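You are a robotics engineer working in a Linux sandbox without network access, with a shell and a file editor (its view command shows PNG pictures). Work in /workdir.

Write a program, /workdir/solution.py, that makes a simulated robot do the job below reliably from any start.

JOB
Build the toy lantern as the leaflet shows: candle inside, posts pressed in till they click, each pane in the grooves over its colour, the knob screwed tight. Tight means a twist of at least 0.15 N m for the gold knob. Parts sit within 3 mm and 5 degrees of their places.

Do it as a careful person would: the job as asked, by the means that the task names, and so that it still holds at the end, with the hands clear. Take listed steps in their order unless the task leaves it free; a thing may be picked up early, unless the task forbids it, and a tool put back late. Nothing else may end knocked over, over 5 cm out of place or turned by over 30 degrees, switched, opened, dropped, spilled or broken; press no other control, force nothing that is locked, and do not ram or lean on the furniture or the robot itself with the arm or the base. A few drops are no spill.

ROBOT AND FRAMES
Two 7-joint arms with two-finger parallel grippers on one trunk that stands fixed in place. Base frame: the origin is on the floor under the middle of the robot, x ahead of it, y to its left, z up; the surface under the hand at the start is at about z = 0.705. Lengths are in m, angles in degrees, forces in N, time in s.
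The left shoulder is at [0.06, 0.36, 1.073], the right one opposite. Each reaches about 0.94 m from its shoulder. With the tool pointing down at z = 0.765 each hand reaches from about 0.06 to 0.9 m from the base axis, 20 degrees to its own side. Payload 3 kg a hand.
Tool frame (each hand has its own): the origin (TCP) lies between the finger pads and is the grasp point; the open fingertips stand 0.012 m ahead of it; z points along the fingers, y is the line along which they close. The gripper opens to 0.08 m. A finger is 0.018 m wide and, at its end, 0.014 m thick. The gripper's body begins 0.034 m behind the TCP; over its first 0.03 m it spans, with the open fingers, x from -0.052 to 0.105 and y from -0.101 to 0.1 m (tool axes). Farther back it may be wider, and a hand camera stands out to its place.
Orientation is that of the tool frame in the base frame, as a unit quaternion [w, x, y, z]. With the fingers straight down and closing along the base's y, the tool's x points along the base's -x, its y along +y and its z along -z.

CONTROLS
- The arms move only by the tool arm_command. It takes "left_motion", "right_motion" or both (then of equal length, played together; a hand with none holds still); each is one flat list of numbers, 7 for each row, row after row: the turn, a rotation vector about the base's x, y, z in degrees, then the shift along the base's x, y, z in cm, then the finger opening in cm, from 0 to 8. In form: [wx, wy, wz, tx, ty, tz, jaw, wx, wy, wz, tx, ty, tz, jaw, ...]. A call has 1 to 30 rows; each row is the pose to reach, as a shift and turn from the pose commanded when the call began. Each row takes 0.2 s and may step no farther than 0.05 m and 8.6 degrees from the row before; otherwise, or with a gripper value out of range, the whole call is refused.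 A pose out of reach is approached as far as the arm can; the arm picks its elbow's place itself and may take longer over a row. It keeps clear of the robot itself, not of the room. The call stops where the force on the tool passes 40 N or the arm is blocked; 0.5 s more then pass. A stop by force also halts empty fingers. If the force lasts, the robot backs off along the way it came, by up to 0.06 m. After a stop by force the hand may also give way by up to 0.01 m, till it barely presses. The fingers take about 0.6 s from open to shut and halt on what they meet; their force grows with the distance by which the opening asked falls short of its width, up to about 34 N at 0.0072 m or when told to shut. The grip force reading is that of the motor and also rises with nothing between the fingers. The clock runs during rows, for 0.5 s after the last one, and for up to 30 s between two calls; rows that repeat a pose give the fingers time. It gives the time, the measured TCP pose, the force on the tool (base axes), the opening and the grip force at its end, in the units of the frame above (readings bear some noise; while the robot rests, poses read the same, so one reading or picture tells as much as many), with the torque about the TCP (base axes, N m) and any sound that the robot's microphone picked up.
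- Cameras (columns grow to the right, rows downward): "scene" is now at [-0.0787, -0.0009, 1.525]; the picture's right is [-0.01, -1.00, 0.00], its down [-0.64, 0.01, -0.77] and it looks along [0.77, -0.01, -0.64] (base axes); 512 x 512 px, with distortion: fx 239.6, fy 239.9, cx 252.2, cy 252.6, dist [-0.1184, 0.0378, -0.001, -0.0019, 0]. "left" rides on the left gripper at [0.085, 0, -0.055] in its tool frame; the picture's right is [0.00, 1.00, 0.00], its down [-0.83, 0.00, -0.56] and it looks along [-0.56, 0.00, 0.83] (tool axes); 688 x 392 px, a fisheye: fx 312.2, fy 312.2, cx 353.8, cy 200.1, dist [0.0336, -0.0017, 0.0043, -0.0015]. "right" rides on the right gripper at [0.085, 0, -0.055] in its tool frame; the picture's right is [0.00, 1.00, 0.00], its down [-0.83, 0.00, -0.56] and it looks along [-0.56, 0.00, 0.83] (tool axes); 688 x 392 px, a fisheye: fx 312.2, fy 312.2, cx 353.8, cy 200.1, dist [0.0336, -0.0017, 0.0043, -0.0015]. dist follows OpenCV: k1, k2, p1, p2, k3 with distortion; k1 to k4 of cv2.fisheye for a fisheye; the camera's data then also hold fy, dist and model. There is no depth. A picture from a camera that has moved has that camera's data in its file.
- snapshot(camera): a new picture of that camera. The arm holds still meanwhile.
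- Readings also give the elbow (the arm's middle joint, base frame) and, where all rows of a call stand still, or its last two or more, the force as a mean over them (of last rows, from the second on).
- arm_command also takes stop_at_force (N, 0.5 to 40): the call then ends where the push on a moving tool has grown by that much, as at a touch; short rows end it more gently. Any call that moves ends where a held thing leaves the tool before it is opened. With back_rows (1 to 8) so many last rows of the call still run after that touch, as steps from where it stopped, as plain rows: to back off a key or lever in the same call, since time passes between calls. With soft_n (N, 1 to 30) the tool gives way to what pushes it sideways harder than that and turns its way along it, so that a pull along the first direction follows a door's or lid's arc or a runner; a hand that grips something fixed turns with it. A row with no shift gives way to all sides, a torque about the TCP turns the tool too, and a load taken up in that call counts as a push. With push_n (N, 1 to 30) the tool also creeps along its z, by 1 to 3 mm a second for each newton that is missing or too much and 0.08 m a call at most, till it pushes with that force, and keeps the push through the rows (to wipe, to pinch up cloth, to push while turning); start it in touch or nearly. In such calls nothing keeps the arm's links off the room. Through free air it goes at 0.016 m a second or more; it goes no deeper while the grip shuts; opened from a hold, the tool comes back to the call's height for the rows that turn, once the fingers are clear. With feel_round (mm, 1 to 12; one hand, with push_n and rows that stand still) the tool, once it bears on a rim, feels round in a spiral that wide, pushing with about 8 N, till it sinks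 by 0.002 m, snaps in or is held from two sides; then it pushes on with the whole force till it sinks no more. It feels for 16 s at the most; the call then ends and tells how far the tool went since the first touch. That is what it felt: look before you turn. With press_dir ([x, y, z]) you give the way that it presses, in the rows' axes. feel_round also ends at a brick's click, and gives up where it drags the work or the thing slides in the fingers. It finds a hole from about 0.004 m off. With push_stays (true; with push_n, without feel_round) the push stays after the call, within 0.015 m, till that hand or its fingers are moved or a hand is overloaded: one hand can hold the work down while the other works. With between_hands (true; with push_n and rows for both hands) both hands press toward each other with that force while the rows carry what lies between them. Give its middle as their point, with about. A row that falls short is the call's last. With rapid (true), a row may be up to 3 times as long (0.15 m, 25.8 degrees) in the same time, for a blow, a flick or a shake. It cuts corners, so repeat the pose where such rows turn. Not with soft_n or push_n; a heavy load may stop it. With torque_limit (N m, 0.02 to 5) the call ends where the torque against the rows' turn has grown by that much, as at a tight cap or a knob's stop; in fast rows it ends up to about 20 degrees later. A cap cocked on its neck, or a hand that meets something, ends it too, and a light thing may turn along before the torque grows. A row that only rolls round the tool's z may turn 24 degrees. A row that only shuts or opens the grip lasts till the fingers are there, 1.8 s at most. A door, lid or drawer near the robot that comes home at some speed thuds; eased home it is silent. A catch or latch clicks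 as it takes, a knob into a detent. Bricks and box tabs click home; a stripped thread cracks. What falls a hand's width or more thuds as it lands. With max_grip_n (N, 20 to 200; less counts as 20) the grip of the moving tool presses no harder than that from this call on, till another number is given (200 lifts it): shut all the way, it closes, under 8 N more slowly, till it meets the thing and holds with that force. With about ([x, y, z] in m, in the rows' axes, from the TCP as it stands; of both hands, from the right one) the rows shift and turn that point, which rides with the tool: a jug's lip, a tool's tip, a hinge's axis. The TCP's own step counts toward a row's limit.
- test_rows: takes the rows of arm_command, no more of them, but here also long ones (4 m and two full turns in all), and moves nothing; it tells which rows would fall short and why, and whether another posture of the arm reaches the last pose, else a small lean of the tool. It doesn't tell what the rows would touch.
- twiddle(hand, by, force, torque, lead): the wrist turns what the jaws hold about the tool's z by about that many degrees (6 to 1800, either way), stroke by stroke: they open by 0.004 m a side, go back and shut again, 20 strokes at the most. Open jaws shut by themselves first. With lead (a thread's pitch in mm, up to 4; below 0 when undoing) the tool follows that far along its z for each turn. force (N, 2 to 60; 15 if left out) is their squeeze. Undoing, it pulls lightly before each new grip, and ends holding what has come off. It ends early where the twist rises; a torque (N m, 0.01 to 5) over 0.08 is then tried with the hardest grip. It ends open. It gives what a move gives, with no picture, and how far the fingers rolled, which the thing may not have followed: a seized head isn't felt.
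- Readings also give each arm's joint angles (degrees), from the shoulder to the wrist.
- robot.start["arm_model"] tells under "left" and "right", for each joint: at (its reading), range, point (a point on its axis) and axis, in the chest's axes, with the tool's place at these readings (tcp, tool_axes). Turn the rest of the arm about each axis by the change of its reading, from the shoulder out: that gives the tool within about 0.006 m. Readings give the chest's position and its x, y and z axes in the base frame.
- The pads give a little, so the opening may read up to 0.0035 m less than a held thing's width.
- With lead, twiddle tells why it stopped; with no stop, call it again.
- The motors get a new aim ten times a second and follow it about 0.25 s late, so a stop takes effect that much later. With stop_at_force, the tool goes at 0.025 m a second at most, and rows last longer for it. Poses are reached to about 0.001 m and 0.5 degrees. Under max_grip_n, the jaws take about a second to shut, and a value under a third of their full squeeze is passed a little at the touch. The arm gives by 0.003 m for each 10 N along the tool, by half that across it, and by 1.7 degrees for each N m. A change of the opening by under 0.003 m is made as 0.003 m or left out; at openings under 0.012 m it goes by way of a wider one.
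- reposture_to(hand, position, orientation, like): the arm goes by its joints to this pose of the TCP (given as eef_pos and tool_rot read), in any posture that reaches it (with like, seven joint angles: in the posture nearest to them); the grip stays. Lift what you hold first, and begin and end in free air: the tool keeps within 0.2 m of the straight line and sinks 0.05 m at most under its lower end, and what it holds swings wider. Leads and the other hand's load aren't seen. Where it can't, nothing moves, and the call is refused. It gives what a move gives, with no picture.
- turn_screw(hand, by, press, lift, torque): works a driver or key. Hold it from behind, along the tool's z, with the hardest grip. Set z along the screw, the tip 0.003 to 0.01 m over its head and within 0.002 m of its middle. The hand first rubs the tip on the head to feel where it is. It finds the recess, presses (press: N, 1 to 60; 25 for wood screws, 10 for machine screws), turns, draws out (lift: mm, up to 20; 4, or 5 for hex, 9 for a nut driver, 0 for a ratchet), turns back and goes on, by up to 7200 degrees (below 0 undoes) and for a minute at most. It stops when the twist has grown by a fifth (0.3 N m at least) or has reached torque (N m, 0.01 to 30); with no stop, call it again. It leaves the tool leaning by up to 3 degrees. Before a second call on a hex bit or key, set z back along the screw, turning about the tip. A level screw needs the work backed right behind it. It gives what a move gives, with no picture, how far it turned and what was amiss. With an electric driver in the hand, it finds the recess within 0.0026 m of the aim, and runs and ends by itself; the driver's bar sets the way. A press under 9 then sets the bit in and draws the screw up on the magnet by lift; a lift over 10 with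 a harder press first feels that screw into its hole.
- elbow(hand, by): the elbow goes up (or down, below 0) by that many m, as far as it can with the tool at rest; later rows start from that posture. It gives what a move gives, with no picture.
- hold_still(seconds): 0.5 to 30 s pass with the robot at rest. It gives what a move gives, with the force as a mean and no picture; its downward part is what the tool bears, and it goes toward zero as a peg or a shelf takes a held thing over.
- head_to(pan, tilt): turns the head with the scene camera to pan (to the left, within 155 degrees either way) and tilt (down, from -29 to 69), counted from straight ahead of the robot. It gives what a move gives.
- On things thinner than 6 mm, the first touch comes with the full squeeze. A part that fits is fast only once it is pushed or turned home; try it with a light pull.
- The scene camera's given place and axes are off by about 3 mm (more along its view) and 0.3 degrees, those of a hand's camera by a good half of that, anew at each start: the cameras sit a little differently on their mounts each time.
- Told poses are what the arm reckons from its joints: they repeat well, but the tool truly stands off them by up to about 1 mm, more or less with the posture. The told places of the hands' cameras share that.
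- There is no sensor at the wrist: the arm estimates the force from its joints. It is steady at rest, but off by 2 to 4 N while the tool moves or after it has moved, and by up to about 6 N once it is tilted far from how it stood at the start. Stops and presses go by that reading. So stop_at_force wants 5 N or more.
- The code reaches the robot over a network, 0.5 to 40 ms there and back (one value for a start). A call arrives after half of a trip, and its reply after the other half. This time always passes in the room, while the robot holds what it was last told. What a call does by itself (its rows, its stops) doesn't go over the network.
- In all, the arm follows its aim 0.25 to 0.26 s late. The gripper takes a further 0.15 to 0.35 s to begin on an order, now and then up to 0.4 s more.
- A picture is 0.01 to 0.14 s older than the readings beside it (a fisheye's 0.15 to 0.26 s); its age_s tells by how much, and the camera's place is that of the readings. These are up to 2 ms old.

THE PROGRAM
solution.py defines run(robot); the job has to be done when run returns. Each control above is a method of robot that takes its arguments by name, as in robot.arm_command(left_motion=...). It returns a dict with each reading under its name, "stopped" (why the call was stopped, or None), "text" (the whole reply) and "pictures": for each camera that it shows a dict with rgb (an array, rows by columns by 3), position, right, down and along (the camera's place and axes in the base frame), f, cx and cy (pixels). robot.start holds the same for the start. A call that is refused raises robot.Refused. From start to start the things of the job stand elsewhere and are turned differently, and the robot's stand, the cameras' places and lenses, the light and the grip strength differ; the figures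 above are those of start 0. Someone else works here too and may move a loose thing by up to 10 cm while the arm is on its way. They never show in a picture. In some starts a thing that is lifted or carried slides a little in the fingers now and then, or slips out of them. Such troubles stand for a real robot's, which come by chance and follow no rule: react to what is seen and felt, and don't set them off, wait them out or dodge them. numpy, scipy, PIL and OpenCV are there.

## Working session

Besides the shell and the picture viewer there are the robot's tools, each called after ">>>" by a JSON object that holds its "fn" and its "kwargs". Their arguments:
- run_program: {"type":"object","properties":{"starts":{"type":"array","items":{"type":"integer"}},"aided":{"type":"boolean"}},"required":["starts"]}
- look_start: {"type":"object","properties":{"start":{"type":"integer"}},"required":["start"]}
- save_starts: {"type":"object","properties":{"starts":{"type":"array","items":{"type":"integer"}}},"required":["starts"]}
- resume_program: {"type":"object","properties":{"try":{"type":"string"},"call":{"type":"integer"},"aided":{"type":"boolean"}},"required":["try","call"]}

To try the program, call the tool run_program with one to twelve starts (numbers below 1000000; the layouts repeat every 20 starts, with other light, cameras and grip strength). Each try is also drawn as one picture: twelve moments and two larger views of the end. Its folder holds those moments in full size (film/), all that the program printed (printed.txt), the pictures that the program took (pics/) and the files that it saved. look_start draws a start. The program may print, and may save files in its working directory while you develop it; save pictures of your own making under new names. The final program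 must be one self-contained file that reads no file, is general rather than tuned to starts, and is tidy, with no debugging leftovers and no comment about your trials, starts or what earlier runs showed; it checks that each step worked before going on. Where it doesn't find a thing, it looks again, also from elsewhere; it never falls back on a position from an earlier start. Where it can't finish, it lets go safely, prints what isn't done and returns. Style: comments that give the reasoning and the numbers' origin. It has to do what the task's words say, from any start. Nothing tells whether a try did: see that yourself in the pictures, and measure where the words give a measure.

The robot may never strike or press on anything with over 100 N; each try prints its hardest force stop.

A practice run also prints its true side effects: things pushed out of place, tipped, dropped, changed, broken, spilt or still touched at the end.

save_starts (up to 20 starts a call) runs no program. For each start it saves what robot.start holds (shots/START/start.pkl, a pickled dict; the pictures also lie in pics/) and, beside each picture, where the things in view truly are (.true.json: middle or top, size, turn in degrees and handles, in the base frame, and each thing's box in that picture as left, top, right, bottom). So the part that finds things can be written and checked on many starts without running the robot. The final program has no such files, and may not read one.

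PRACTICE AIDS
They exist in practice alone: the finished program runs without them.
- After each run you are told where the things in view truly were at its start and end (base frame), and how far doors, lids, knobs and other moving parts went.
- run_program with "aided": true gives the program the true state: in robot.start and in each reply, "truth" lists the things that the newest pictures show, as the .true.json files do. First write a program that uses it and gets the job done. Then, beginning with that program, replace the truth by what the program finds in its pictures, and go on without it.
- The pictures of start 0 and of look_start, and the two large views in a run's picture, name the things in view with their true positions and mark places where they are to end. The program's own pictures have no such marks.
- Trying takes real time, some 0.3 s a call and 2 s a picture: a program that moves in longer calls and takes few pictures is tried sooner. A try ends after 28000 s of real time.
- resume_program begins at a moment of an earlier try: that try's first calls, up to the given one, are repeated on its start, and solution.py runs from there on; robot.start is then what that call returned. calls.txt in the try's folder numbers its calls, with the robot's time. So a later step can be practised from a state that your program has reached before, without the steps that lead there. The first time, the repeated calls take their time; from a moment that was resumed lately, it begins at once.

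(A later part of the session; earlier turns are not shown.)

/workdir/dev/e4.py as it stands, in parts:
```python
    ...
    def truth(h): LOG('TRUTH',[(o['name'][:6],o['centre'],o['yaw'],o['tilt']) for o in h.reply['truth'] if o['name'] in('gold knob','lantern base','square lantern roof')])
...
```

```bash
cd /workdir && awk '/DROP yellow/{f=1} f' runs/027_start222/log.txt | grep -v "^    c.* 15\.[0-9] \|^    c.* 14\.[0-9] " | cut -c1-210 | head -75; python3 - <<'EOF'
import json
for run,name in (('027_start222','yellow picture pane'),('027_start228','red picture pane')):
    last=None
    for l in open(f'/workdir/runs/{run}/truth.txt'):
        c,t=json.loads(l)
        for o in t:
            if o[0]==name and o[3]>5 and (o[1:]!=last): print(run,c,o[1:]); last=o[1:]
EOF
```

```text
DROP yellow pane at row 3 of 4
    c263 t455 r [574.7 -189.5 947.1 -0.2 2.2 88.8] F -2.1 -1.8 -0.3 Tz -0.03 w 12.2  ['heard: thud'] T[-163, 2, 169] tilt 0
    c264 t456 r [574.7 -188.8 947.4 -0.2 2.2 88.8] F -2.4 -0.4 -0.3 Tz 0.03 w 0.0   
    c265 t457 r [574.7 -188.8 947.4 -0.2 2.2 88.8] F -2.3 -0.3 -0.4 Tz 0.02 w 22.0   
> survey 
> find_lantern 
< find_lantern True [572.3 -68.1 729.7 0.0 0.0 92.4]
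> find_parts 
< find_parts  yellow pane[575.7 -373.9 710.4 -0.0 0.4 95.1] square roof[484.2 -445.7 709.5 0.0 0.0 -1.1] bead[378.8 86.4 705.1 0.0 0.0 0.0] round roof[622.3 -472.8 709.4 0.0 0.0 0.0] knob[539.3 251.6 710.4 0.0 
> fetch yellow pane 
> sight right yellow pane 
    c282 t498 r [576.4 -374.8 882.4 -0.1 0.4 60.3] F 1.2 0.3 0.5 Tz 0.1 w 22.4   
   refine yellow pane [80] [577.3 -375.8 703.2 6.7 -3.7 97.1] d [-2.0 -1.4 -7.1 -4.6 -6.3 2.1] 0.80
   fit sight [80] [577.2 -375.7 703.2 6.7 -3.7 97.2] d [0.1 0.0 -0.0 0.0 0.0 0.0] 0.80
    c284 t500 r [571.8 -385.3 883.5 6.9 -3.8 97.1] F -0.5 0.3 -1.1 Tz 0.0 w 22.4   
    c285 t503 r [572.3 -385.6 830.9 6.6 -3.7 96.8] F -3.7 -0.9 -0.8 Tz 0.11 w 22.4   
   refine yellow pane [80, 81] [580.9 -369.5 683.6 1.3 -3.1 95.5] d [3.7 -2.8 -20.4 1.3 5.3 -1.2] 0.72
   fit sight [81] [581.2 -369.5 683.6 1.3 -3.3 95.6] d [-0.1 -0.3 -0.0 -0.2 -0.0 0.1] 0.70
    c287 t504 r [576.5 -372.6 830.3 1.3 -3.2 95.7] F -1.7 1.4 -1.4 Tz 0.12 w 22.4   
    c288 t506 r [576.6 -370.8 809.4 1.3 -3.2 95.9] F -2.3 0.5 -0.8 Tz 0.07 w 22.4   
   refine yellow pane [81, 82] [580.5 -380.7 684.4 5.4 -1.8 94.7] d [-11.1 1.4 1.1 0.9 -4.3 -1.1] 0.76
   fit sight [82] [580.5 -380.8 684.4 5.4 -1.8 94.7] d [-0.1 -0.0 -0.1 -0.0 -0.0 0.0] 0.79
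    c290 t507 r [578.2 -388.7 813.1 5.1 -1.6 94.4] F -1.1 1.8 -1.5 Tz 0.04 w 22.4   
    c291 t508 r [577.7 -388.3 812.6 5.5 -1.6 94.8] F -0.7 0.0 1.6 Tz 0.11 w 22.4   
   refine yellow pane [82, 83] [577.6 -392.6 685.7 2.3 0.2 94.9] d [-11.5 3.8 2.4 2.2 2.9 0.3] 0.84
   fit sight [83] [577.6 -392.9 685.7 2.3 0.2 94.9] d [-0.3 0.0 -0.0 -0.0 -0.0 0.0] 0.77
    c293 t509 r [577.6 -396.7 812.6 2.2 0.0 94.6] F -1.7 1.7 0.2 Tz 0.12 w 22.4   
    c294 t511 r [577.9 -395.5 811.6 2.3 0.4 95.1] F -1.0 2.0 -1.0 Tz 0.01 w 22.4   
< sight False 
> survey 
> find_lantern 
< find_lantern True [572.2 -68.2 729.4 0.0 0.0 92.3]
> find_parts 
< find_parts  yellow pane[576.0 -375.3 710.2 -0.0 0.4 95.0] square roof[483.8 -446.0 709.4 0.0 0.0 -1.0] bead[378.6 86.6 705.2 0.0 0.0 0.0] round roof[622.9 -473.8 706.2 0.0 0.0 0.0] knob[539.2 251.3 710.4 0.0 
> sight right yellow pane 
    c311 t554 r [577.1 -375.8 883.2 0.0 0.4 60.0] F -0.1 -0.8 -0.8 Tz -0.11 w 22.4   
   refine yellow pane [92] [578.7 -370.7 694.8 5.5 -3.2 96.5] d [4.4 -3.3 -15.4 -4.1 -5.2 1.6] 0.82
   fit sight [92] [578.7 -370.7 694.7 5.5 -3.2 96.5] d [-0.1 -0.0 -0.1 0.0 -0.0 -0.0] 0.84
    c313 t556 r [574.3 -379.4 882.8 5.5 -3.1 96.3] F -0.9 0.3 -0.8 Tz -0.12 w 22.4   
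    c314 t559 r [574.1 -378.2 822.6 5.5 -3.2 96.3] F -2.0 2.4 -2.0 Tz 0.14 w 22.4   
   refine yellow pane [92, 93] [581.6 -376.2 685.2 -3.8 -3.6 93.5] d [-6.7 -1.6 -9.2 0.5 9.3 -2.4] 0.66
   fit sight [93] [582.0 -376.3 685.1 -3.8 -3.9 93.6] d [-0.1 -0.4 -0.1 -0.3 -0.0 0.1] 0.62
    c316 t561 r [577.0 -371.6 823.2 -3.8 -3.7 93.9] F -1.6 0.9 -2.7 Tz -0.1 w 22.4   
    c317 t562 r [576.2 -372.0 811.4 -3.8 -3.7 93.4] F -2.2 0.9 0.2 Tz 0.06 w 22.4   
   refine yellow pane [93, 94] [580.0 -387.1 690.7 -0.3 -2.0 94.5] d [-11.1 1.9 4.9 1.4 -3.6 0.8] 0.56
   fit sight [94] [580.7 -387.1 690.4 -0.3 -2.4 94.6] d [-0.1 -0.7 -0.3 -0.3 -0.0 0.1] 0.69
    c319 t563 r [577.0 -387.0 816.7 -0.7 -2.1 94.4] F -1.6 1.0 -0.4 Tz 0.0 w 22.4   
    c320 t565 r [577.6 -386.8 815.6 -0.1 -2.1 94.5] F -1.6 1.0 -1.6 Tz -0.02 w 22.4   
   refine yellow pane [94, 95] [580.5 -392.5 683.0 1.3 -1.6 94.5] d [-5.4 0.2 -7.8 0.3 -1.6 -0.1] 0.71
   fit sight [95] [578.8 -392.8 683.0 1.2 -0.6 94.4] d [-0.2 1.7 0.1 1.0 -0.0 -0.0] 0.80
    c322 t566 r [577.9 -394.6 815.4 1.0 -1.8 94.5] F 0.4 0.8 -2.5 Tz 0.03 w 22.4   
    c323 t567 r [578.4 -395.0 808.8 1.5 -1.4 94.5] F -0.3 2.3 -0.2 Tz 0.12 w 22.4   
< sight False 
> survey 
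> find_lantern 
< find_lantern True [572.5 -68.8 728.4 0.0 0.0 92.3]
> find_parts 
< find_parts  yellow pane[576.4 -372.4 710.1 0.0 -0.9 94.4] square roof[484.3 -447.4 706.9 0.0 0.0 -1.0] bead[378.7 86.0 705.1 0.0 0.0 0.0] round roof[623.3 -474.9 705.3 0.0 0.0 0.0] knob[539.1 252.4 710.7 0.0 
> sight right yellow pane 
    c342 t612 r [573.7 -371.6 882.7 -0.7 -0.8 59.5] F -1.1 0.8 -0.3 Tz -0.03 w 21.7   
   refine yellow pane [104] [578.8 -373.3 695.2 3.4 -3.8 95.9] d [-1.1 -2.1 -14.9 -3.1 -3.2 1.5] 0.80
   fit sight [104] [578.8 -373.5 695.1 3.4 -3.8 95.9] d [-0.1 0.0 -0.1 0.0 0.0 0.0] 0.79
    c344 t614 r [573.5 -379.0 883.0 3.3 -3.9 96.0] F -1.2 2.8 -1.6 Tz 0.07 w 21.7   
    c345 t618 r [573.2 -378.0 821.2 3.7 -3.9 95.9] F -1.0 0.5 0.5 Tz 0.15 w 21.7   
   refine yellow pane [104, 105] [581.0 -366.5 682.0 2.0 -2.9 95.4] d [5.9 -2.0 -13.7 1.0 1.3 -0.4] 0.74
   fit sight [105] [580.5 -366.4 682.1 2.0 -2.7 95.3] d [0.1 0.5 0.1 0.3 -0.0 -0.1] 0.70
    c347 t618 r [577.2 -370.1 821.9 1.7 -2.9 95.2] F -1.5 -0.7 -0.5 Tz 0.08 w 21.7   
    c348 t620 r [576.6 -368.8 807.4 1.7 -2.9 95.2] F -3.1 -0.1 -0.6 Tz -0.13 w 21.7   
   refine yellow pane [105, 106] [580.7 -386.8 686.5 1.7 -1.9 94.9] d [-20.0 2.0 5.2 1.0 0.2 -0.5] 0.70
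   fit sight [106] [580.1 -386.9 686.5 1.7 -1.6 94.9] d [-0.1 0.6 -0.1 0.3 -0.0 -0.0] 0.72
    c350 t621 r [576.9 -389.8 812.6 1.8 -1.9 95.3] F -2.0 -0.2 -2.3 Tz -0.17 w 21.7   
    c351 t623 r [578.8 -389.1 812.8 1.9 -2.0 94.8] F -1.1 1.8 -1.5 Tz -0.03 w 21.7   
   refine yellow pane [106, 107] [577.6 -396.9 684.9 -0.9 0.1 95.0] d [-9.9 4.0 -1.2 2.2 2.4 0.2] 0.88
   fit sight [107] [577.5 -397.1 684.9 -0.9 0.2 95.2] d [-0.1 0.2 -0.0 0.1 0.0 0.1] 0.81
    c353 t624 r [578.1 -396.2 812.6 -0.9 -0.1 94.8] F 0.2 1.3 -0.7 Tz 0.12 w 21.7   
027_start222 263 [[0.577, -0.384, 0.746], -175.0, 90]
027_start222 264 [[0.577, -0.384, 0.746], 5.0, 90]
027_start222 265 [[0.577, -0.384, 0.746], -178.0, 90]
027_start222 266 [[0.577, -0.384, 0.746], 54.0, 90]
027_start222 386 [[0.577, -0.384, 0.746], -173.0, 90]
027_start222 387 [[0.577, -0.384, 0.77], -165.0, 90]
027_start222 388 [[0.582, -0.245, 0.93], -135.0, 89]
027_start222 389 [[0.583, -0.11, 0.928], -174.0, 87]
027_start222 391 [[0.584, -0.11, 0.914], 174.0, 87]
027_start222 393 [[0.583, -0.11, 0.892], 175.0, 88]
027_start222 394 [[0.583, -0.11, 0.875], 176.0, 88]
027_start222 396 [[0.584, -0.109, 0.874], -163.0, 89]
027_start222 397 [[0.581, -0.107, 0.87], -10.0, 96]
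027_start222 398 [[0.581, -0.104, 0.87], -47.0, 96]
027_start222 399 [[0.582, -0.065, 0.831], -88.0, 95]
027_start228 239 [[0.613, -0.132, 0.747], -130.0, 32]
027_start228 320 [[0.624, -0.137, 0.737], -140.0, 51]
```

```bash
cd /workdir && wc -l src/* dev/*
```

```text
   372 src/a_geom.py
    83 src/b_parts.py
   233 src/c_hand.py
   250 src/d_scene.py
   524 src/e_job.py
    23 dev/brief.py
     4 dev/build.sh
    44 dev/cam.py
   101 dev/e1.py
    27 dev/e10.py
    11 dev/e2.py
    26 dev/e3.py
     7 dev/e4.py
     7 dev/e5.py
    26 dev/e6.py
     4 dev/e7.py
    46 dev/e8.py
    18 dev/e9.py
    30 dev/gripdata.py
    88 dev/hooks.py
    12 dev/knobtruth.py
    33 dev/lib0.py
    15 dev/mont.py
    10 dev/moves.py
     1 dev/none.py
     9 dev/resume.py
    13 dev/show.py
    16 dev/showfit.py
    18 dev/story.py
    14 dev/t1.py
     8 dev/t10.py
    15 dev/t11.py
    21 dev/t12.py
    25 dev/t13.py
    10 dev/t14.py
    30 dev/t15.py
    37 dev/t16.py
    27 dev/t17.py
    27 dev/t2.py
    26 dev/t3.py
    15 dev/t4.py
    35 dev/t5.py
    12 dev/t6.py
    23 dev/t7.py
    23 dev/t8.py
    10 dev/t9.py
    43 dev/vis.py
  2452 total
```

```bash
cd /workdir && cat src/a_geom.py src/b_parts.py
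```

```text
import contextlib
import functools
import itertools

import cv2
import numpy as np
from scipy.spatial import ConvexHull
from scipy.spatial.transform import Rotation

MM = 0.001
UP = np.array([0.0, 0.0, 1.0])
DOWN = np.diag([-1.0, 1.0, -1.0])  # the tool's axes with the fingers down, closing along y
TABLE_Z = 0.705
WOOD = (0.13, 0.36)  # log ratios red/green and green/blue of table and trays, against the gripper's grey
CAMERA_IN_TOOL = np.array([0.085, 0.0, -0.055])


# ---------------------------------------------------------------- poses (4 x 4 matrices)

def turn(x=0.0, y=0.0, z=0.0):
    """Rotation matrix of a rotation vector given in degrees."""
    return cv2.Rodrigues(np.radians([x, y, z]).astype(float))[0]


def turn_of(rotation):
    """Rotation vector, in degrees, of a rotation matrix."""
    return Rotation.from_matrix(rotation).as_rotvec(degrees=True)


def pose(position=(0, 0, 0), rotation=np.eye(3)):
    matrix = np.eye(4)
    matrix[:3, :3] = rotation
    matrix[:3, 3] = position
    return matrix


def nudge(six):
    """Pose of three shifts (m) and three turns (degrees)."""
    return pose(six[:3], turn(*six[3:]))


def inverse(matrix):
    return pose(-matrix[:3, :3].T @ matrix[:3, 3], matrix[:3, :3].T)


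def carry(matrix, points):
    return np.asarray(points, float) @ matrix[:3, :3].T + matrix[:3, 3]


def shifted(matrix, shift):
    """The pose moved along the base's axes."""
    return pose(matrix[:3, 3] + shift, matrix[:3, :3])


def yaw_of(matrix):
    return np.degrees(np.arctan2(matrix[1, 0], matrix[0, 0]))


def tilt_of(matrix):
    return np.degrees(np.arccos(np.clip(matrix[2, 2], -1, 1)))


def apart(one, other):
    """The distance between two poses, seen from above."""
    return np.linalg.norm((one - other)[:2, 3])


def wrap(angle, period=360.0):
    return (angle + period / 2) % period - period / 2


def unit(vector):
    vector = np.asarray(vector, float)
    return vector / (np.linalg.norm(vector, axis=-1, keepdims=True) + 1e-12)


# ---------------------------------------------------------------- shapes

class Piece:
    """A convex piece of one colour, from its corner points in mm."""

    def __init__(self, colour, points):
        self.colour = colour
        self.points = np.asarray(points, float) * MM
        self.faces = np.unique(ConvexHull(self.points).equations.round(9), axis=0)

    def distance(self, points):
        """How far points lie outside the piece (below 0: inside); too short off its corners."""
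        return (points @ self.faces[:, :3].T + self.faces[:, 3]).max(axis=-1)

    def blocks(self, eye, points, margin, beyond):
        """Which sight lines from eye to points pass through the piece, grown by margin.

        With beyond, a hit behind the point counts too."""
        normals = self.faces[:, :3]
        slack = margin - self.faces[:, 3] - normals @ eye
        rate = (points - eye) @ normals.T
        reach = slack / np.where(np.abs(rate) < 1e-12, 1e-12, rate)
        enter = np.where(rate < 0, reach, 0).max(axis=1)
        leave = np.where(rate >= 0, reach, np.inf).min(axis=1)
        return (enter < leave) & (beyond | (enter < 1))


def box(colour, xs, ys, zs):
    return Piece(colour, [(x, y, z) for x in xs for y in ys for z in zs])


def lathe(colour, *rings):
    """A round piece through the given (radius, height) rings."""
    angles = np.linspace(0, 2 * np.pi, 32, endpoint=False)
    return Piece(colour, [(r * np.cos(a), r * np.sin(a), z) for r, z in rings for a in angles])


def fingers(opening):
    """Both fingers and the gripper's body in the tool frame, as things that hide the view."""
    pieces = [box("hand", (-52, 45), (-101, 101), (-64, -34))]
    for side in (-1, 1):
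        y = opening / MM / 2
        pieces.append(box("hand", (-10, 10), (side * (y - 1), side * (y + 15)), (-12, 12.5)))
        pieces.append(Piece("hand", [(x, side * (y + dy), z) for x in (-12, 12) for dy, z in
                                     ((5, -8), (16, -2), (22, -36), (48, -36), (42, -20))]))
    return pieces


# ---------------------------------------------------------------- pictures

def ramp(value, low, high):
    return np.clip((value - low) / (high - low), 0, 1)


class View:
    """One picture of a hand's camera, with the lens and the camera's told place."""

    def __init__(self, picture, opening, mount):
        axes = np.array([picture["right"], picture["down"], picture["along"]], float).T
        self.told = pose(picture["position"], Rotation.from_matrix(axes).as_matrix())
        self.focal = np.array([picture["f"], picture["fy"]], float)
        self.centre = np.array([picture["cx"], picture["cy"]], float)
        self.lens = np.array(picture["dist"], float)
        self.set_mount(mount)
        self.tool = self.told @ inverse(TOLD_MOUNT)
        self.hand = [(piece, self.tool) for piece in fingers(opening)]
        # The gripper's grey body fills the two lower corners of every picture: dividing by it
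        # takes out exposure and colour cast.
        rgb = picture["rgb"].astype(np.float32) + 2
        grey = np.median(np.concatenate([rgb[-14:-2, 30:70], rgb[-14:-2, -58:-28]], 1), (0, 1))
        self.rgb = cv2.GaussianBlur(rgb / grey.astype(np.float32), (0, 0), 0.6)
        self.rgb *= self.tint()
        self.masks = {}

    def tint(self):
        """The factors that give the table's wood its usual colour: a window's light may fall on it
        and not on the gripper."""
        steps = np.linspace(-0.25, 0.25, 41)
        points = np.dstack(np.meshgrid(self.eye[0] + steps, self.eye[1] + steps, [TABLE_Z])).reshape(-1, 3)
        pixels = self.project(points)
        logs = np.log(sample(self.rgb, pixels[None])[0][self.within(pixels) & ~self.hidden(points, ())])
        off = -np.diff(logs, axis=1) - WOOD
        off = off[(np.linalg.norm(off, axis=1) < 0.3) & (logs.max(axis=1) > -1.1)]
        red, blue = np.median(off, axis=0) if len(off) > 50 else (0, 0)
        return np.exp([-red, 0, blue]).astype(np.float32)

    def set_mount(self, mount):
        self.camera = self.told @ nudge(mount)
        self.eye = self.camera[:3, 3]

    def mask(self, colour):
        """How much (0 to 1) each pixel is of this colour.

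        The limits, in log ratios, run halfway between the wood and each paint."""
        if colour not in self.masks:
            logs = np.log(cv2.GaussianBlur(self.rgb, (0, 0), 0.7))
            rg, gb = logs[..., 0] - logs[..., 1], logs[..., 1] - logs[..., 2]
            light = logs.max(axis=2)
            lit = ramp(light, -1.7, -1.3)
            if colour == "red":
                mask = ramp(rg - 0.6 * gb, 0.12, 0.32) * lit
            elif colour == "yellow":
                mask = ramp(gb, 0.58, 0.78) * ramp(rg, -0.15, 0) * ramp(rg, 0.75, 0.55) * lit
            elif colour == "green":
                mask = ramp(rg, -0.2, -0.45) * ramp(gb, 0.15, 0.35) * lit
            elif colour == "white":
                mask = ramp(gb + rg, 0.40, 0.27) * ramp(gb, -0.3, -0.15) * ramp(light, -1, -0.7)
            elif colour == "black":  # darker than all round it: shaded wood is as dark as a post's glossy side
                around = cv2.morphologyEx(light, cv2.MORPH_CLOSE, np.ones((61, 61)))
                mask = ramp(around - light, 0.2, 1.1) * ramp(np.hypot(rg, gb), 1.0, 0.75)
            else:  # a pane: red and yellow, the one printed on the other
                mask = np.maximum(self.mask("red"), ramp(gb + rg, 0.85, 1.05) * ramp(rg, -0.15, 0) * lit)
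            self.masks[colour] = mask.astype(np.float32)
        return self.masks[colour]

    def project(self, points, camera=None):
        """Pixels of base-frame points (cv2.fisheye's model)."""
        camera = self.camera if camera is None else camera
        local = (np.asarray(points, float) - camera[:3, 3]) @ camera[:3, :3]
        radius = np.hypot(local[..., 0], local[..., 1]) + 1e-12
        angle = np.minimum(np.arctan2(radius, local[..., 2]), 1.5)
        bent = angle * np.polyval([*self.lens[::-1], 1], angle ** 2)
        return local[..., :2] * (bent / radius)[..., None] * self.focal + self.centre

    def within(self, pixels, border=4):
        """Which pixels lie in the picture and inside the lens's dark rim (1.08 f from the middle)."""
        height, width = self.rgb.shape[:2]
        inside = (pixels > border).all(-1) & (pixels < np.array([width, height]) - 1 - border).all(-1)
        return inside & (np.linalg.norm((pixels - self.centre) / self.focal, axis=-1) < 1.08)

    def hidden(self, points, others, colour=None):
        """Which points are hidden by the hand or other pieces, or lie before their own colour."""
        result = np.zeros(len(points), bool)
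        for piece, place in [*self.hand, *others]:
            back = inverse(place)
            same = piece.colour == colour
            result |= piece.blocks(carry(back, self.eye), carry(back, points), 0.5 * MM, same)
        return result


def sample(image, pixels):
    pixels = pixels.astype(np.float32)
    return cv2.remap(image, pixels[..., 0], pixels[..., 1], cv2.INTER_LINEAR,
                     borderMode=cv2.BORDER_REPLICATE)


# The hand cameras look 34.17 degrees (0.5617 : 0.8273) off the tool's z, toward the fingers.
TOLD_MOUNT = pose(CAMERA_IN_TOOL, turn(y=-34.17) @ turn(z=90))


# ---------------------------------------------------------------- fitting shapes to pictures

def outline(view, piece, place, spacing=3.0):
    """Points on the piece's outline (own frame), their pixels and outward directions."""
    world = carry(place, piece.points)
    sight = unit(world - view.eye)
    ahead = unit(sight.mean(axis=0))
    across = unit(np.cross(ahead, view.camera[:3, 1]))
    flat = sight @ np.array([across, np.cross(ahead, across)]).T / np.maximum(sight @ ahead, 0.05)[:, None]
    ring = cv2.convexHull((flat * 1000).astype(np.float32), returnPoints=False)[:, 0]
    ring = np.append(ring, ring[0])
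    along = np.append(0, np.cumsum(np.linalg.norm(np.diff(sight[ring], axis=0), axis=1)))
    stops = np.linspace(0, along[-1], int(np.clip(along[-1] * view.focal[0] / spacing, 12, 150)), endpoint=False)
    edge = np.searchsorted(along, stops, side="right") - 1
    share = ((stops - along[edge]) / np.diff(along)[edge])[:, None]
    start, end = piece.points[ring[edge]], piece.points[ring[edge + 1]]
    points = start + share * (end - start)
    pixels = view.project(carry(place, points))
    tangent = unit(view.project(carry(place, points + 0.01 * (end - start))) - pixels)
    normal = tangent[:, ::-1] * [1, -1]
    inward = view.project(carry(place, points + 0.01 * (piece.points.mean(axis=0) - points))) - pixels
    normal *= -np.sign((normal * inward).sum(axis=1))[:, None]
    return points, pixels, normal


def match_edges(view, shape, place, reach, others):
    """For each visible outline point, the nearby pixel where its colour really ends."""
    found = []
    steps = np.arange(-reach - 3.5, reach + 3.6, 0.5)
    for piece in shape:
        if piece.colour is None:
            continue
        points, pixels, normal = outline(view, piece, place)
        rest = [(other, place) for other in shape if other is not piece]
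        keep = view.within(pixels) & ~view.hidden(carry(place, points), [*rest, *others], piece.colour)
        if not keep.any():
            continue
        points, pixels, normal = points[keep], pixels[keep], normal[keep]
        line = pixels[:, None] + steps[:, None] * normal[:, None]
        side = (normal[:, ::-1] * [1, -1])[:, None]
        colours = sum(sample(view.rgb, line + k * side) for k in (-1, 0, 1)) / 3
        inside = sample(view.mask(piece.colour), line)
        slope = np.linalg.norm(colours[:, 2:] - colours[:, :-2], axis=2)[:, 5:-5]
        own = np.maximum(inside[:, 1:-13], inside[:, 4:-10])
        beyond = np.minimum(inside[:, 10:-4], inside[:, 13:-1])
        peak = (slope[:, 1:-1] >= slope[:, :-2]) & (slope[:, 1:-1] > slope[:, 2:])
        change = np.maximum(own - beyond, 0)
        merit = peak * change * slope[:, 1:-1] * np.exp(-0.7 * (steps[7:-7] / reach) ** 2)
        rows, best = np.arange(len(points)), merit.argmax(axis=1)
        before, top, after = (slope[rows, best + k] for k in range(3))
        fine = np.clip(0.5 * (before - after) / np.minimum(before - 2 * top + after, -1e-9), -1, 1)
        offset = steps[7:-7][best] + 0.5 * fine
        good = (merit[rows, best] > 0) & (change[rows, best] > 0.3)
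        found.append(np.column_stack([points, pixels + offset[:, None] * normal, normal, good]))
    return np.concatenate(found) if found else np.zeros((0, 8))


def misses(view, edges, place, camera=None):
    """Distances in pixels, across the outline, from the model's points to the edges found."""
    return ((view.project(carry(place, edges[:, :3]), camera) - edges[:, 3:5]) * edges[:, 5:7]).sum(axis=1)


def robust_solve(residuals, x, spread, scale):
    """Gauss-Newton with Cauchy weights; spread is each unknown's expected size (0 fixes it).

    Neighbouring edge points err together, so each counts as if it were 1 px uncertain."""
    free = np.flatnonzero(spread)
    x = x.copy()
    for _ in range(4):
        now = residuals(x)
        slopes = np.column_stack([(residuals(x + 1e-3 * spread * (np.arange(len(x)) == k)) - now) * 1e3
                                  for k in free])
        weighted = slopes.T / (1 + (now / scale) ** 2)
        x[free] -= spread[free] * np.linalg.solve(weighted @ slopes + np.eye(len(free)),
                                                  weighted @ now + x[free] / spread[free])
    return x


def fit(shape, guess, views, spread, reaches=(12, 6, 3, 2), others=()):
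    """Refine a pose on the pictures' edges. Returns it with the share of the outline that fits.

    spread: how far the guess may be off along (mm) and about (degrees) the part's own axes."""
    spread = np.array(spread, float) * [MM, MM, MM, 1, 1, 1]
    x = np.zeros(6)
    for reach in reaches:
        every = [match_edges(view, shape, guess @ nudge(x), reach, others) for view in views]
        edges = [each[each[:, 7] > 0] for each in every]
        if sum(map(len, edges)) < 8:
            return guess, 0.0

        def residuals(six):
            place = guess @ nudge(six)
            return np.concatenate([misses(view, each, place) for view, each in zip(views, edges)])

        x = robust_solve(residuals, x, spread, reach / 4)
    return guess @ nudge(x), (np.abs(residuals(x)) < 1.2).sum() / sum(map(len, every))


# ---------------------------------------------------------------- searching

GRID = 4 * MM  # three to four pixels in the pictures taken from survey height


def sighted(view):
    """The pixels that show the room, not the gripper or the lens's rim."""
    height, width = view.rgb.shape[:2]
    free = view.within(np.dstack(np.meshgrid(np.arange(width), np.arange(height))), 1).astype(np.float32)
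    for piece, place in view.hand:
        cv2.fillPoly(free, [outline(view, piece, place)[1].round().astype(np.int32)], 0)
    return free


def candidates(shape, views, area, height, rotations, count):
    """The places in the area (x and y ranges) that look most like the shape, best first.

    Each view's colours are cast onto level slices through the shape; a place scores by how much
    more of the right colour lies inside the shape than in a band round it."""
    xs, ys = (np.arange(low, high, GRID) for low, high in area)
    cells = np.dstack(np.meshgrid(xs, ys, [0.0], indexing="ij")).reshape(len(xs), len(ys), 3)
    steps = np.arange(-24, 25) * GRID  # wide enough for the square roof's corners
    stencil = np.dstack(np.meshgrid(steps, steps, [0.0], indexing="ij")).reshape(49, 49, 3)
    free = [sighted(view) for view in views]
    scores = np.zeros((len(rotations), len(xs), len(ys)), np.float32)
    colours = {piece.colour for piece in shape} - {None}
    for colour in colours:
        pieces = [piece for piece in shape if piece.colour == colour]
        tall = np.concatenate([piece.points for piece in pieces]) @ rotations[0][2]
        levels = np.linspace(tall.min(), tall.max(), int(np.clip(np.ptp(tall) / (6 * MM), 1, 5)) + 2)[1:-1]
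        slices = []
        for level in levels:
            total, seen = 0, 0
            for view, clear in zip(views, free):
                pixels = view.project(cells + (height + level) * UP)
                weight = sample(clear, pixels)
                total, seen = total + weight * sample(view.mask(colour), pixels), seen + weight
            slices.append(total / np.maximum(seen, 1))
        for score, rotation in zip(scores, rotations):
            gap = np.array([np.min([piece.distance((stencil + level * UP) @ rotation) for piece in pieces], axis=0)
                            for level in levels])
            inside, band = gap < 1.5 * MM, (gap > 4 * MM) & (gap < 12 * MM)
            for picture, kernel in zip(slices, inside / inside.sum() - band / band.sum()):
                score += cv2.filter2D(picture, -1, kernel / len(colours), borderType=cv2.BORDER_CONSTANT)
    best, which = scores.max(axis=0), scores.argmax(axis=0)
    peaks = np.argwhere((best == cv2.dilate(best, np.ones((11, 11)))) & (best > 0.08))
    peaks = sorted(map(tuple, peaks), key=lambda peak: -best[peak])[:count]
    return [(pose(cells[peak] + height * UP, rotations[which[peak]]), best[peak]) for peak in peaks]


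# ---------------------------------------------------------------- the parts
# Sizes in mm, measured in calibrated close-up pictures. Each part's origin is the middle of the
# face that it stands on (the base's: of its top face), with z up.

TRAY_Z = TABLE_Z + 5 * MM
BASE_Z = TABLE_Z + 24 * MM
RACK_Z = TABLE_Z + 21 * MM
CORNERS = [(-1, -1), (1, -1), (1, 1), (-1, 1)]


class Kind:
    """A kind of part and how it is handled. Lengths are given in mm.

    period: the turn about z after which it looks the same (0: round); floors: heights that it may
    stand at; grasp: the TCP's height over its origin; width: between the shut fingers;
    entry: its height over its seat at which it meets its hole, groove or rod; short: how far over
    its seat it is let go."""

    def __init__(self, name, shape, period=0, floors=(TABLE_Z, TRAY_Z), grasp=0, width=0, entry=0, short=0):
        self.name, self.shape, self.period, self.floors = name, shape, period, floors
        self.grasp, self.width, self.entry, self.short = grasp * MM, width * MM, entry * MM, short * MM
        self.points = np.concatenate([piece.points for piece in shape])
        self.top = self.points[:, 2].max()
        self.middle = pose(shape[0].points[:, 2].max() / 2 * UP)


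BASE = Kind("base", [piece for s in (-1, 1) for piece in (box("red", (-30, 30), (s * 31, s * 53), (0, 0.01)),
                                                          box("yellow", (s * 31, s * 53), (-30, 30), (0, 0.01)))]
            + [box(None, (-60, 60), (-60, 60), (-24, -3)), lathe(None, (22.5, 0), (22.5, 6))],
            period=180, floors=(BASE_Z,))
CANDLE = Kind("candle", [lathe("white", (18, 0), (18, 28.5), (16.7, 29.7)),
                         lathe("yellow", (2.5, 30), (4.6, 35), (0.5, 48))], grasp=22, width=35.5, entry=6)
POST = Kind("post", [box("black", (-8.8, 8.8), (-8.8, 8.8), (0.2, 99.8)), lathe(None, (3.5, 100), (3.5, 108)),
                     box(None, (-4.5, 4.5), (-4.5, 4.5), (-12, 0))],
            period=90, floors=(RACK_Z,), grasp=82, width=18, entry=12)
RED_PANE, YELLOW_PANE = (Kind(colour + " pane", [box("pane", (-36.5, 36.5), (-2, 2), (0, 98))], period=180,
                              floors=(TRAY_Z,), grasp=80, width=4, entry=100) for colour in ("red", "yellow"))
ROOF = Kind("square roof", [Piece("red", [(a * r, b * r, z) for a, b in CORNERS for r, z in ((62, 0), (62, 10), (15, 30))]),
                            lathe("red", (15, 30), (15, 42)), lathe(None, (4, 42), (4, 97))],
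            period=90, grasp=70, width=8, entry=8)
# The rod's tip would meet the gripper before the bead is home: it slides the last 8 mm by itself.
BEAD = Kind("bead", [lathe("green", (12, 0), (14, 2), (14, 14), (12, 16))], grasp=16, width=27, entry=55, short=8)
ROUND_ROOF = Kind("round roof", [lathe("red", (38, 3), (12, 18)), lathe("red", (12, 18), (12, 28))],
                  grasp=32, width=23, entry=39)
KNOB = Kind("knob", [lathe("yellow", (13.8, 0), (13.8, 14), (11, 19), (7.5, 21.5), (3, 23))],
            grasp=14, width=27.5, entry=11)
PANES = (RED_PANE, YELLOW_PANE)


def seat(x, y, z, yaw=0):
    return pose(np.array([x, y, z]) * MM, turn(z=yaw))


# The leaflet's steps in its order, each with the part's place on the base. The base's red fields
# lie at its y = 42 and -42 mm, the yellow ones at its x.
STEPS = [(CANDLE, seat(0, 0, 0)),
         *[(POST, seat(42 * a, 42 * b, 0)) for a, b in CORNERS],
         (RED_PANE, seat(0, 42, 0)), (RED_PANE, seat(0, -42, 0)),
         (YELLOW_PANE, seat(42, 0, 0, 90)), (YELLOW_PANE, seat(-42, 0, 0, 90)),
         (ROOF, seat(0, 0, 100)), (BEAD, seat(0, 0, 142)), (ROUND_ROOF, seat(0, 0, 158)), (KNOB, seat(0, 0, 186))]


def tray(middle):
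    """The rim of a tray (300 x 270 mm, 17 mm high) round this middle."""
    x, y = middle
    return [box(None, (x + s * 130, x + s * 135), (y - 150, y + 150), (0, 17)) for s in (-1, 1)] + \
           [box(None, (x - 135, x + 135), (y + s * 145, y + s * 150), (0, 17)) for s in (-1, 1)]


# Each tray with its rack, from the middle of the row of parts that stands in it.
POST_TRAY = tray((-60, 0)) + [box(None, (-20, 20), (-118, 118), (0, 20))]
PANE_TRAY = tray((0, -80)) + [box(None, (x - 8, x + 8), (-32, 32), (0, 23)) for x in (-90, -30, 30, 90)]


def moved(shape, place):
    """The shape's pieces, set at this pose."""
    return [Piece(piece.colour, carry(place, piece.points) / MM) for piece in shape]


def placed(shape, place):
    return [(piece, place) for piece in shape]
```

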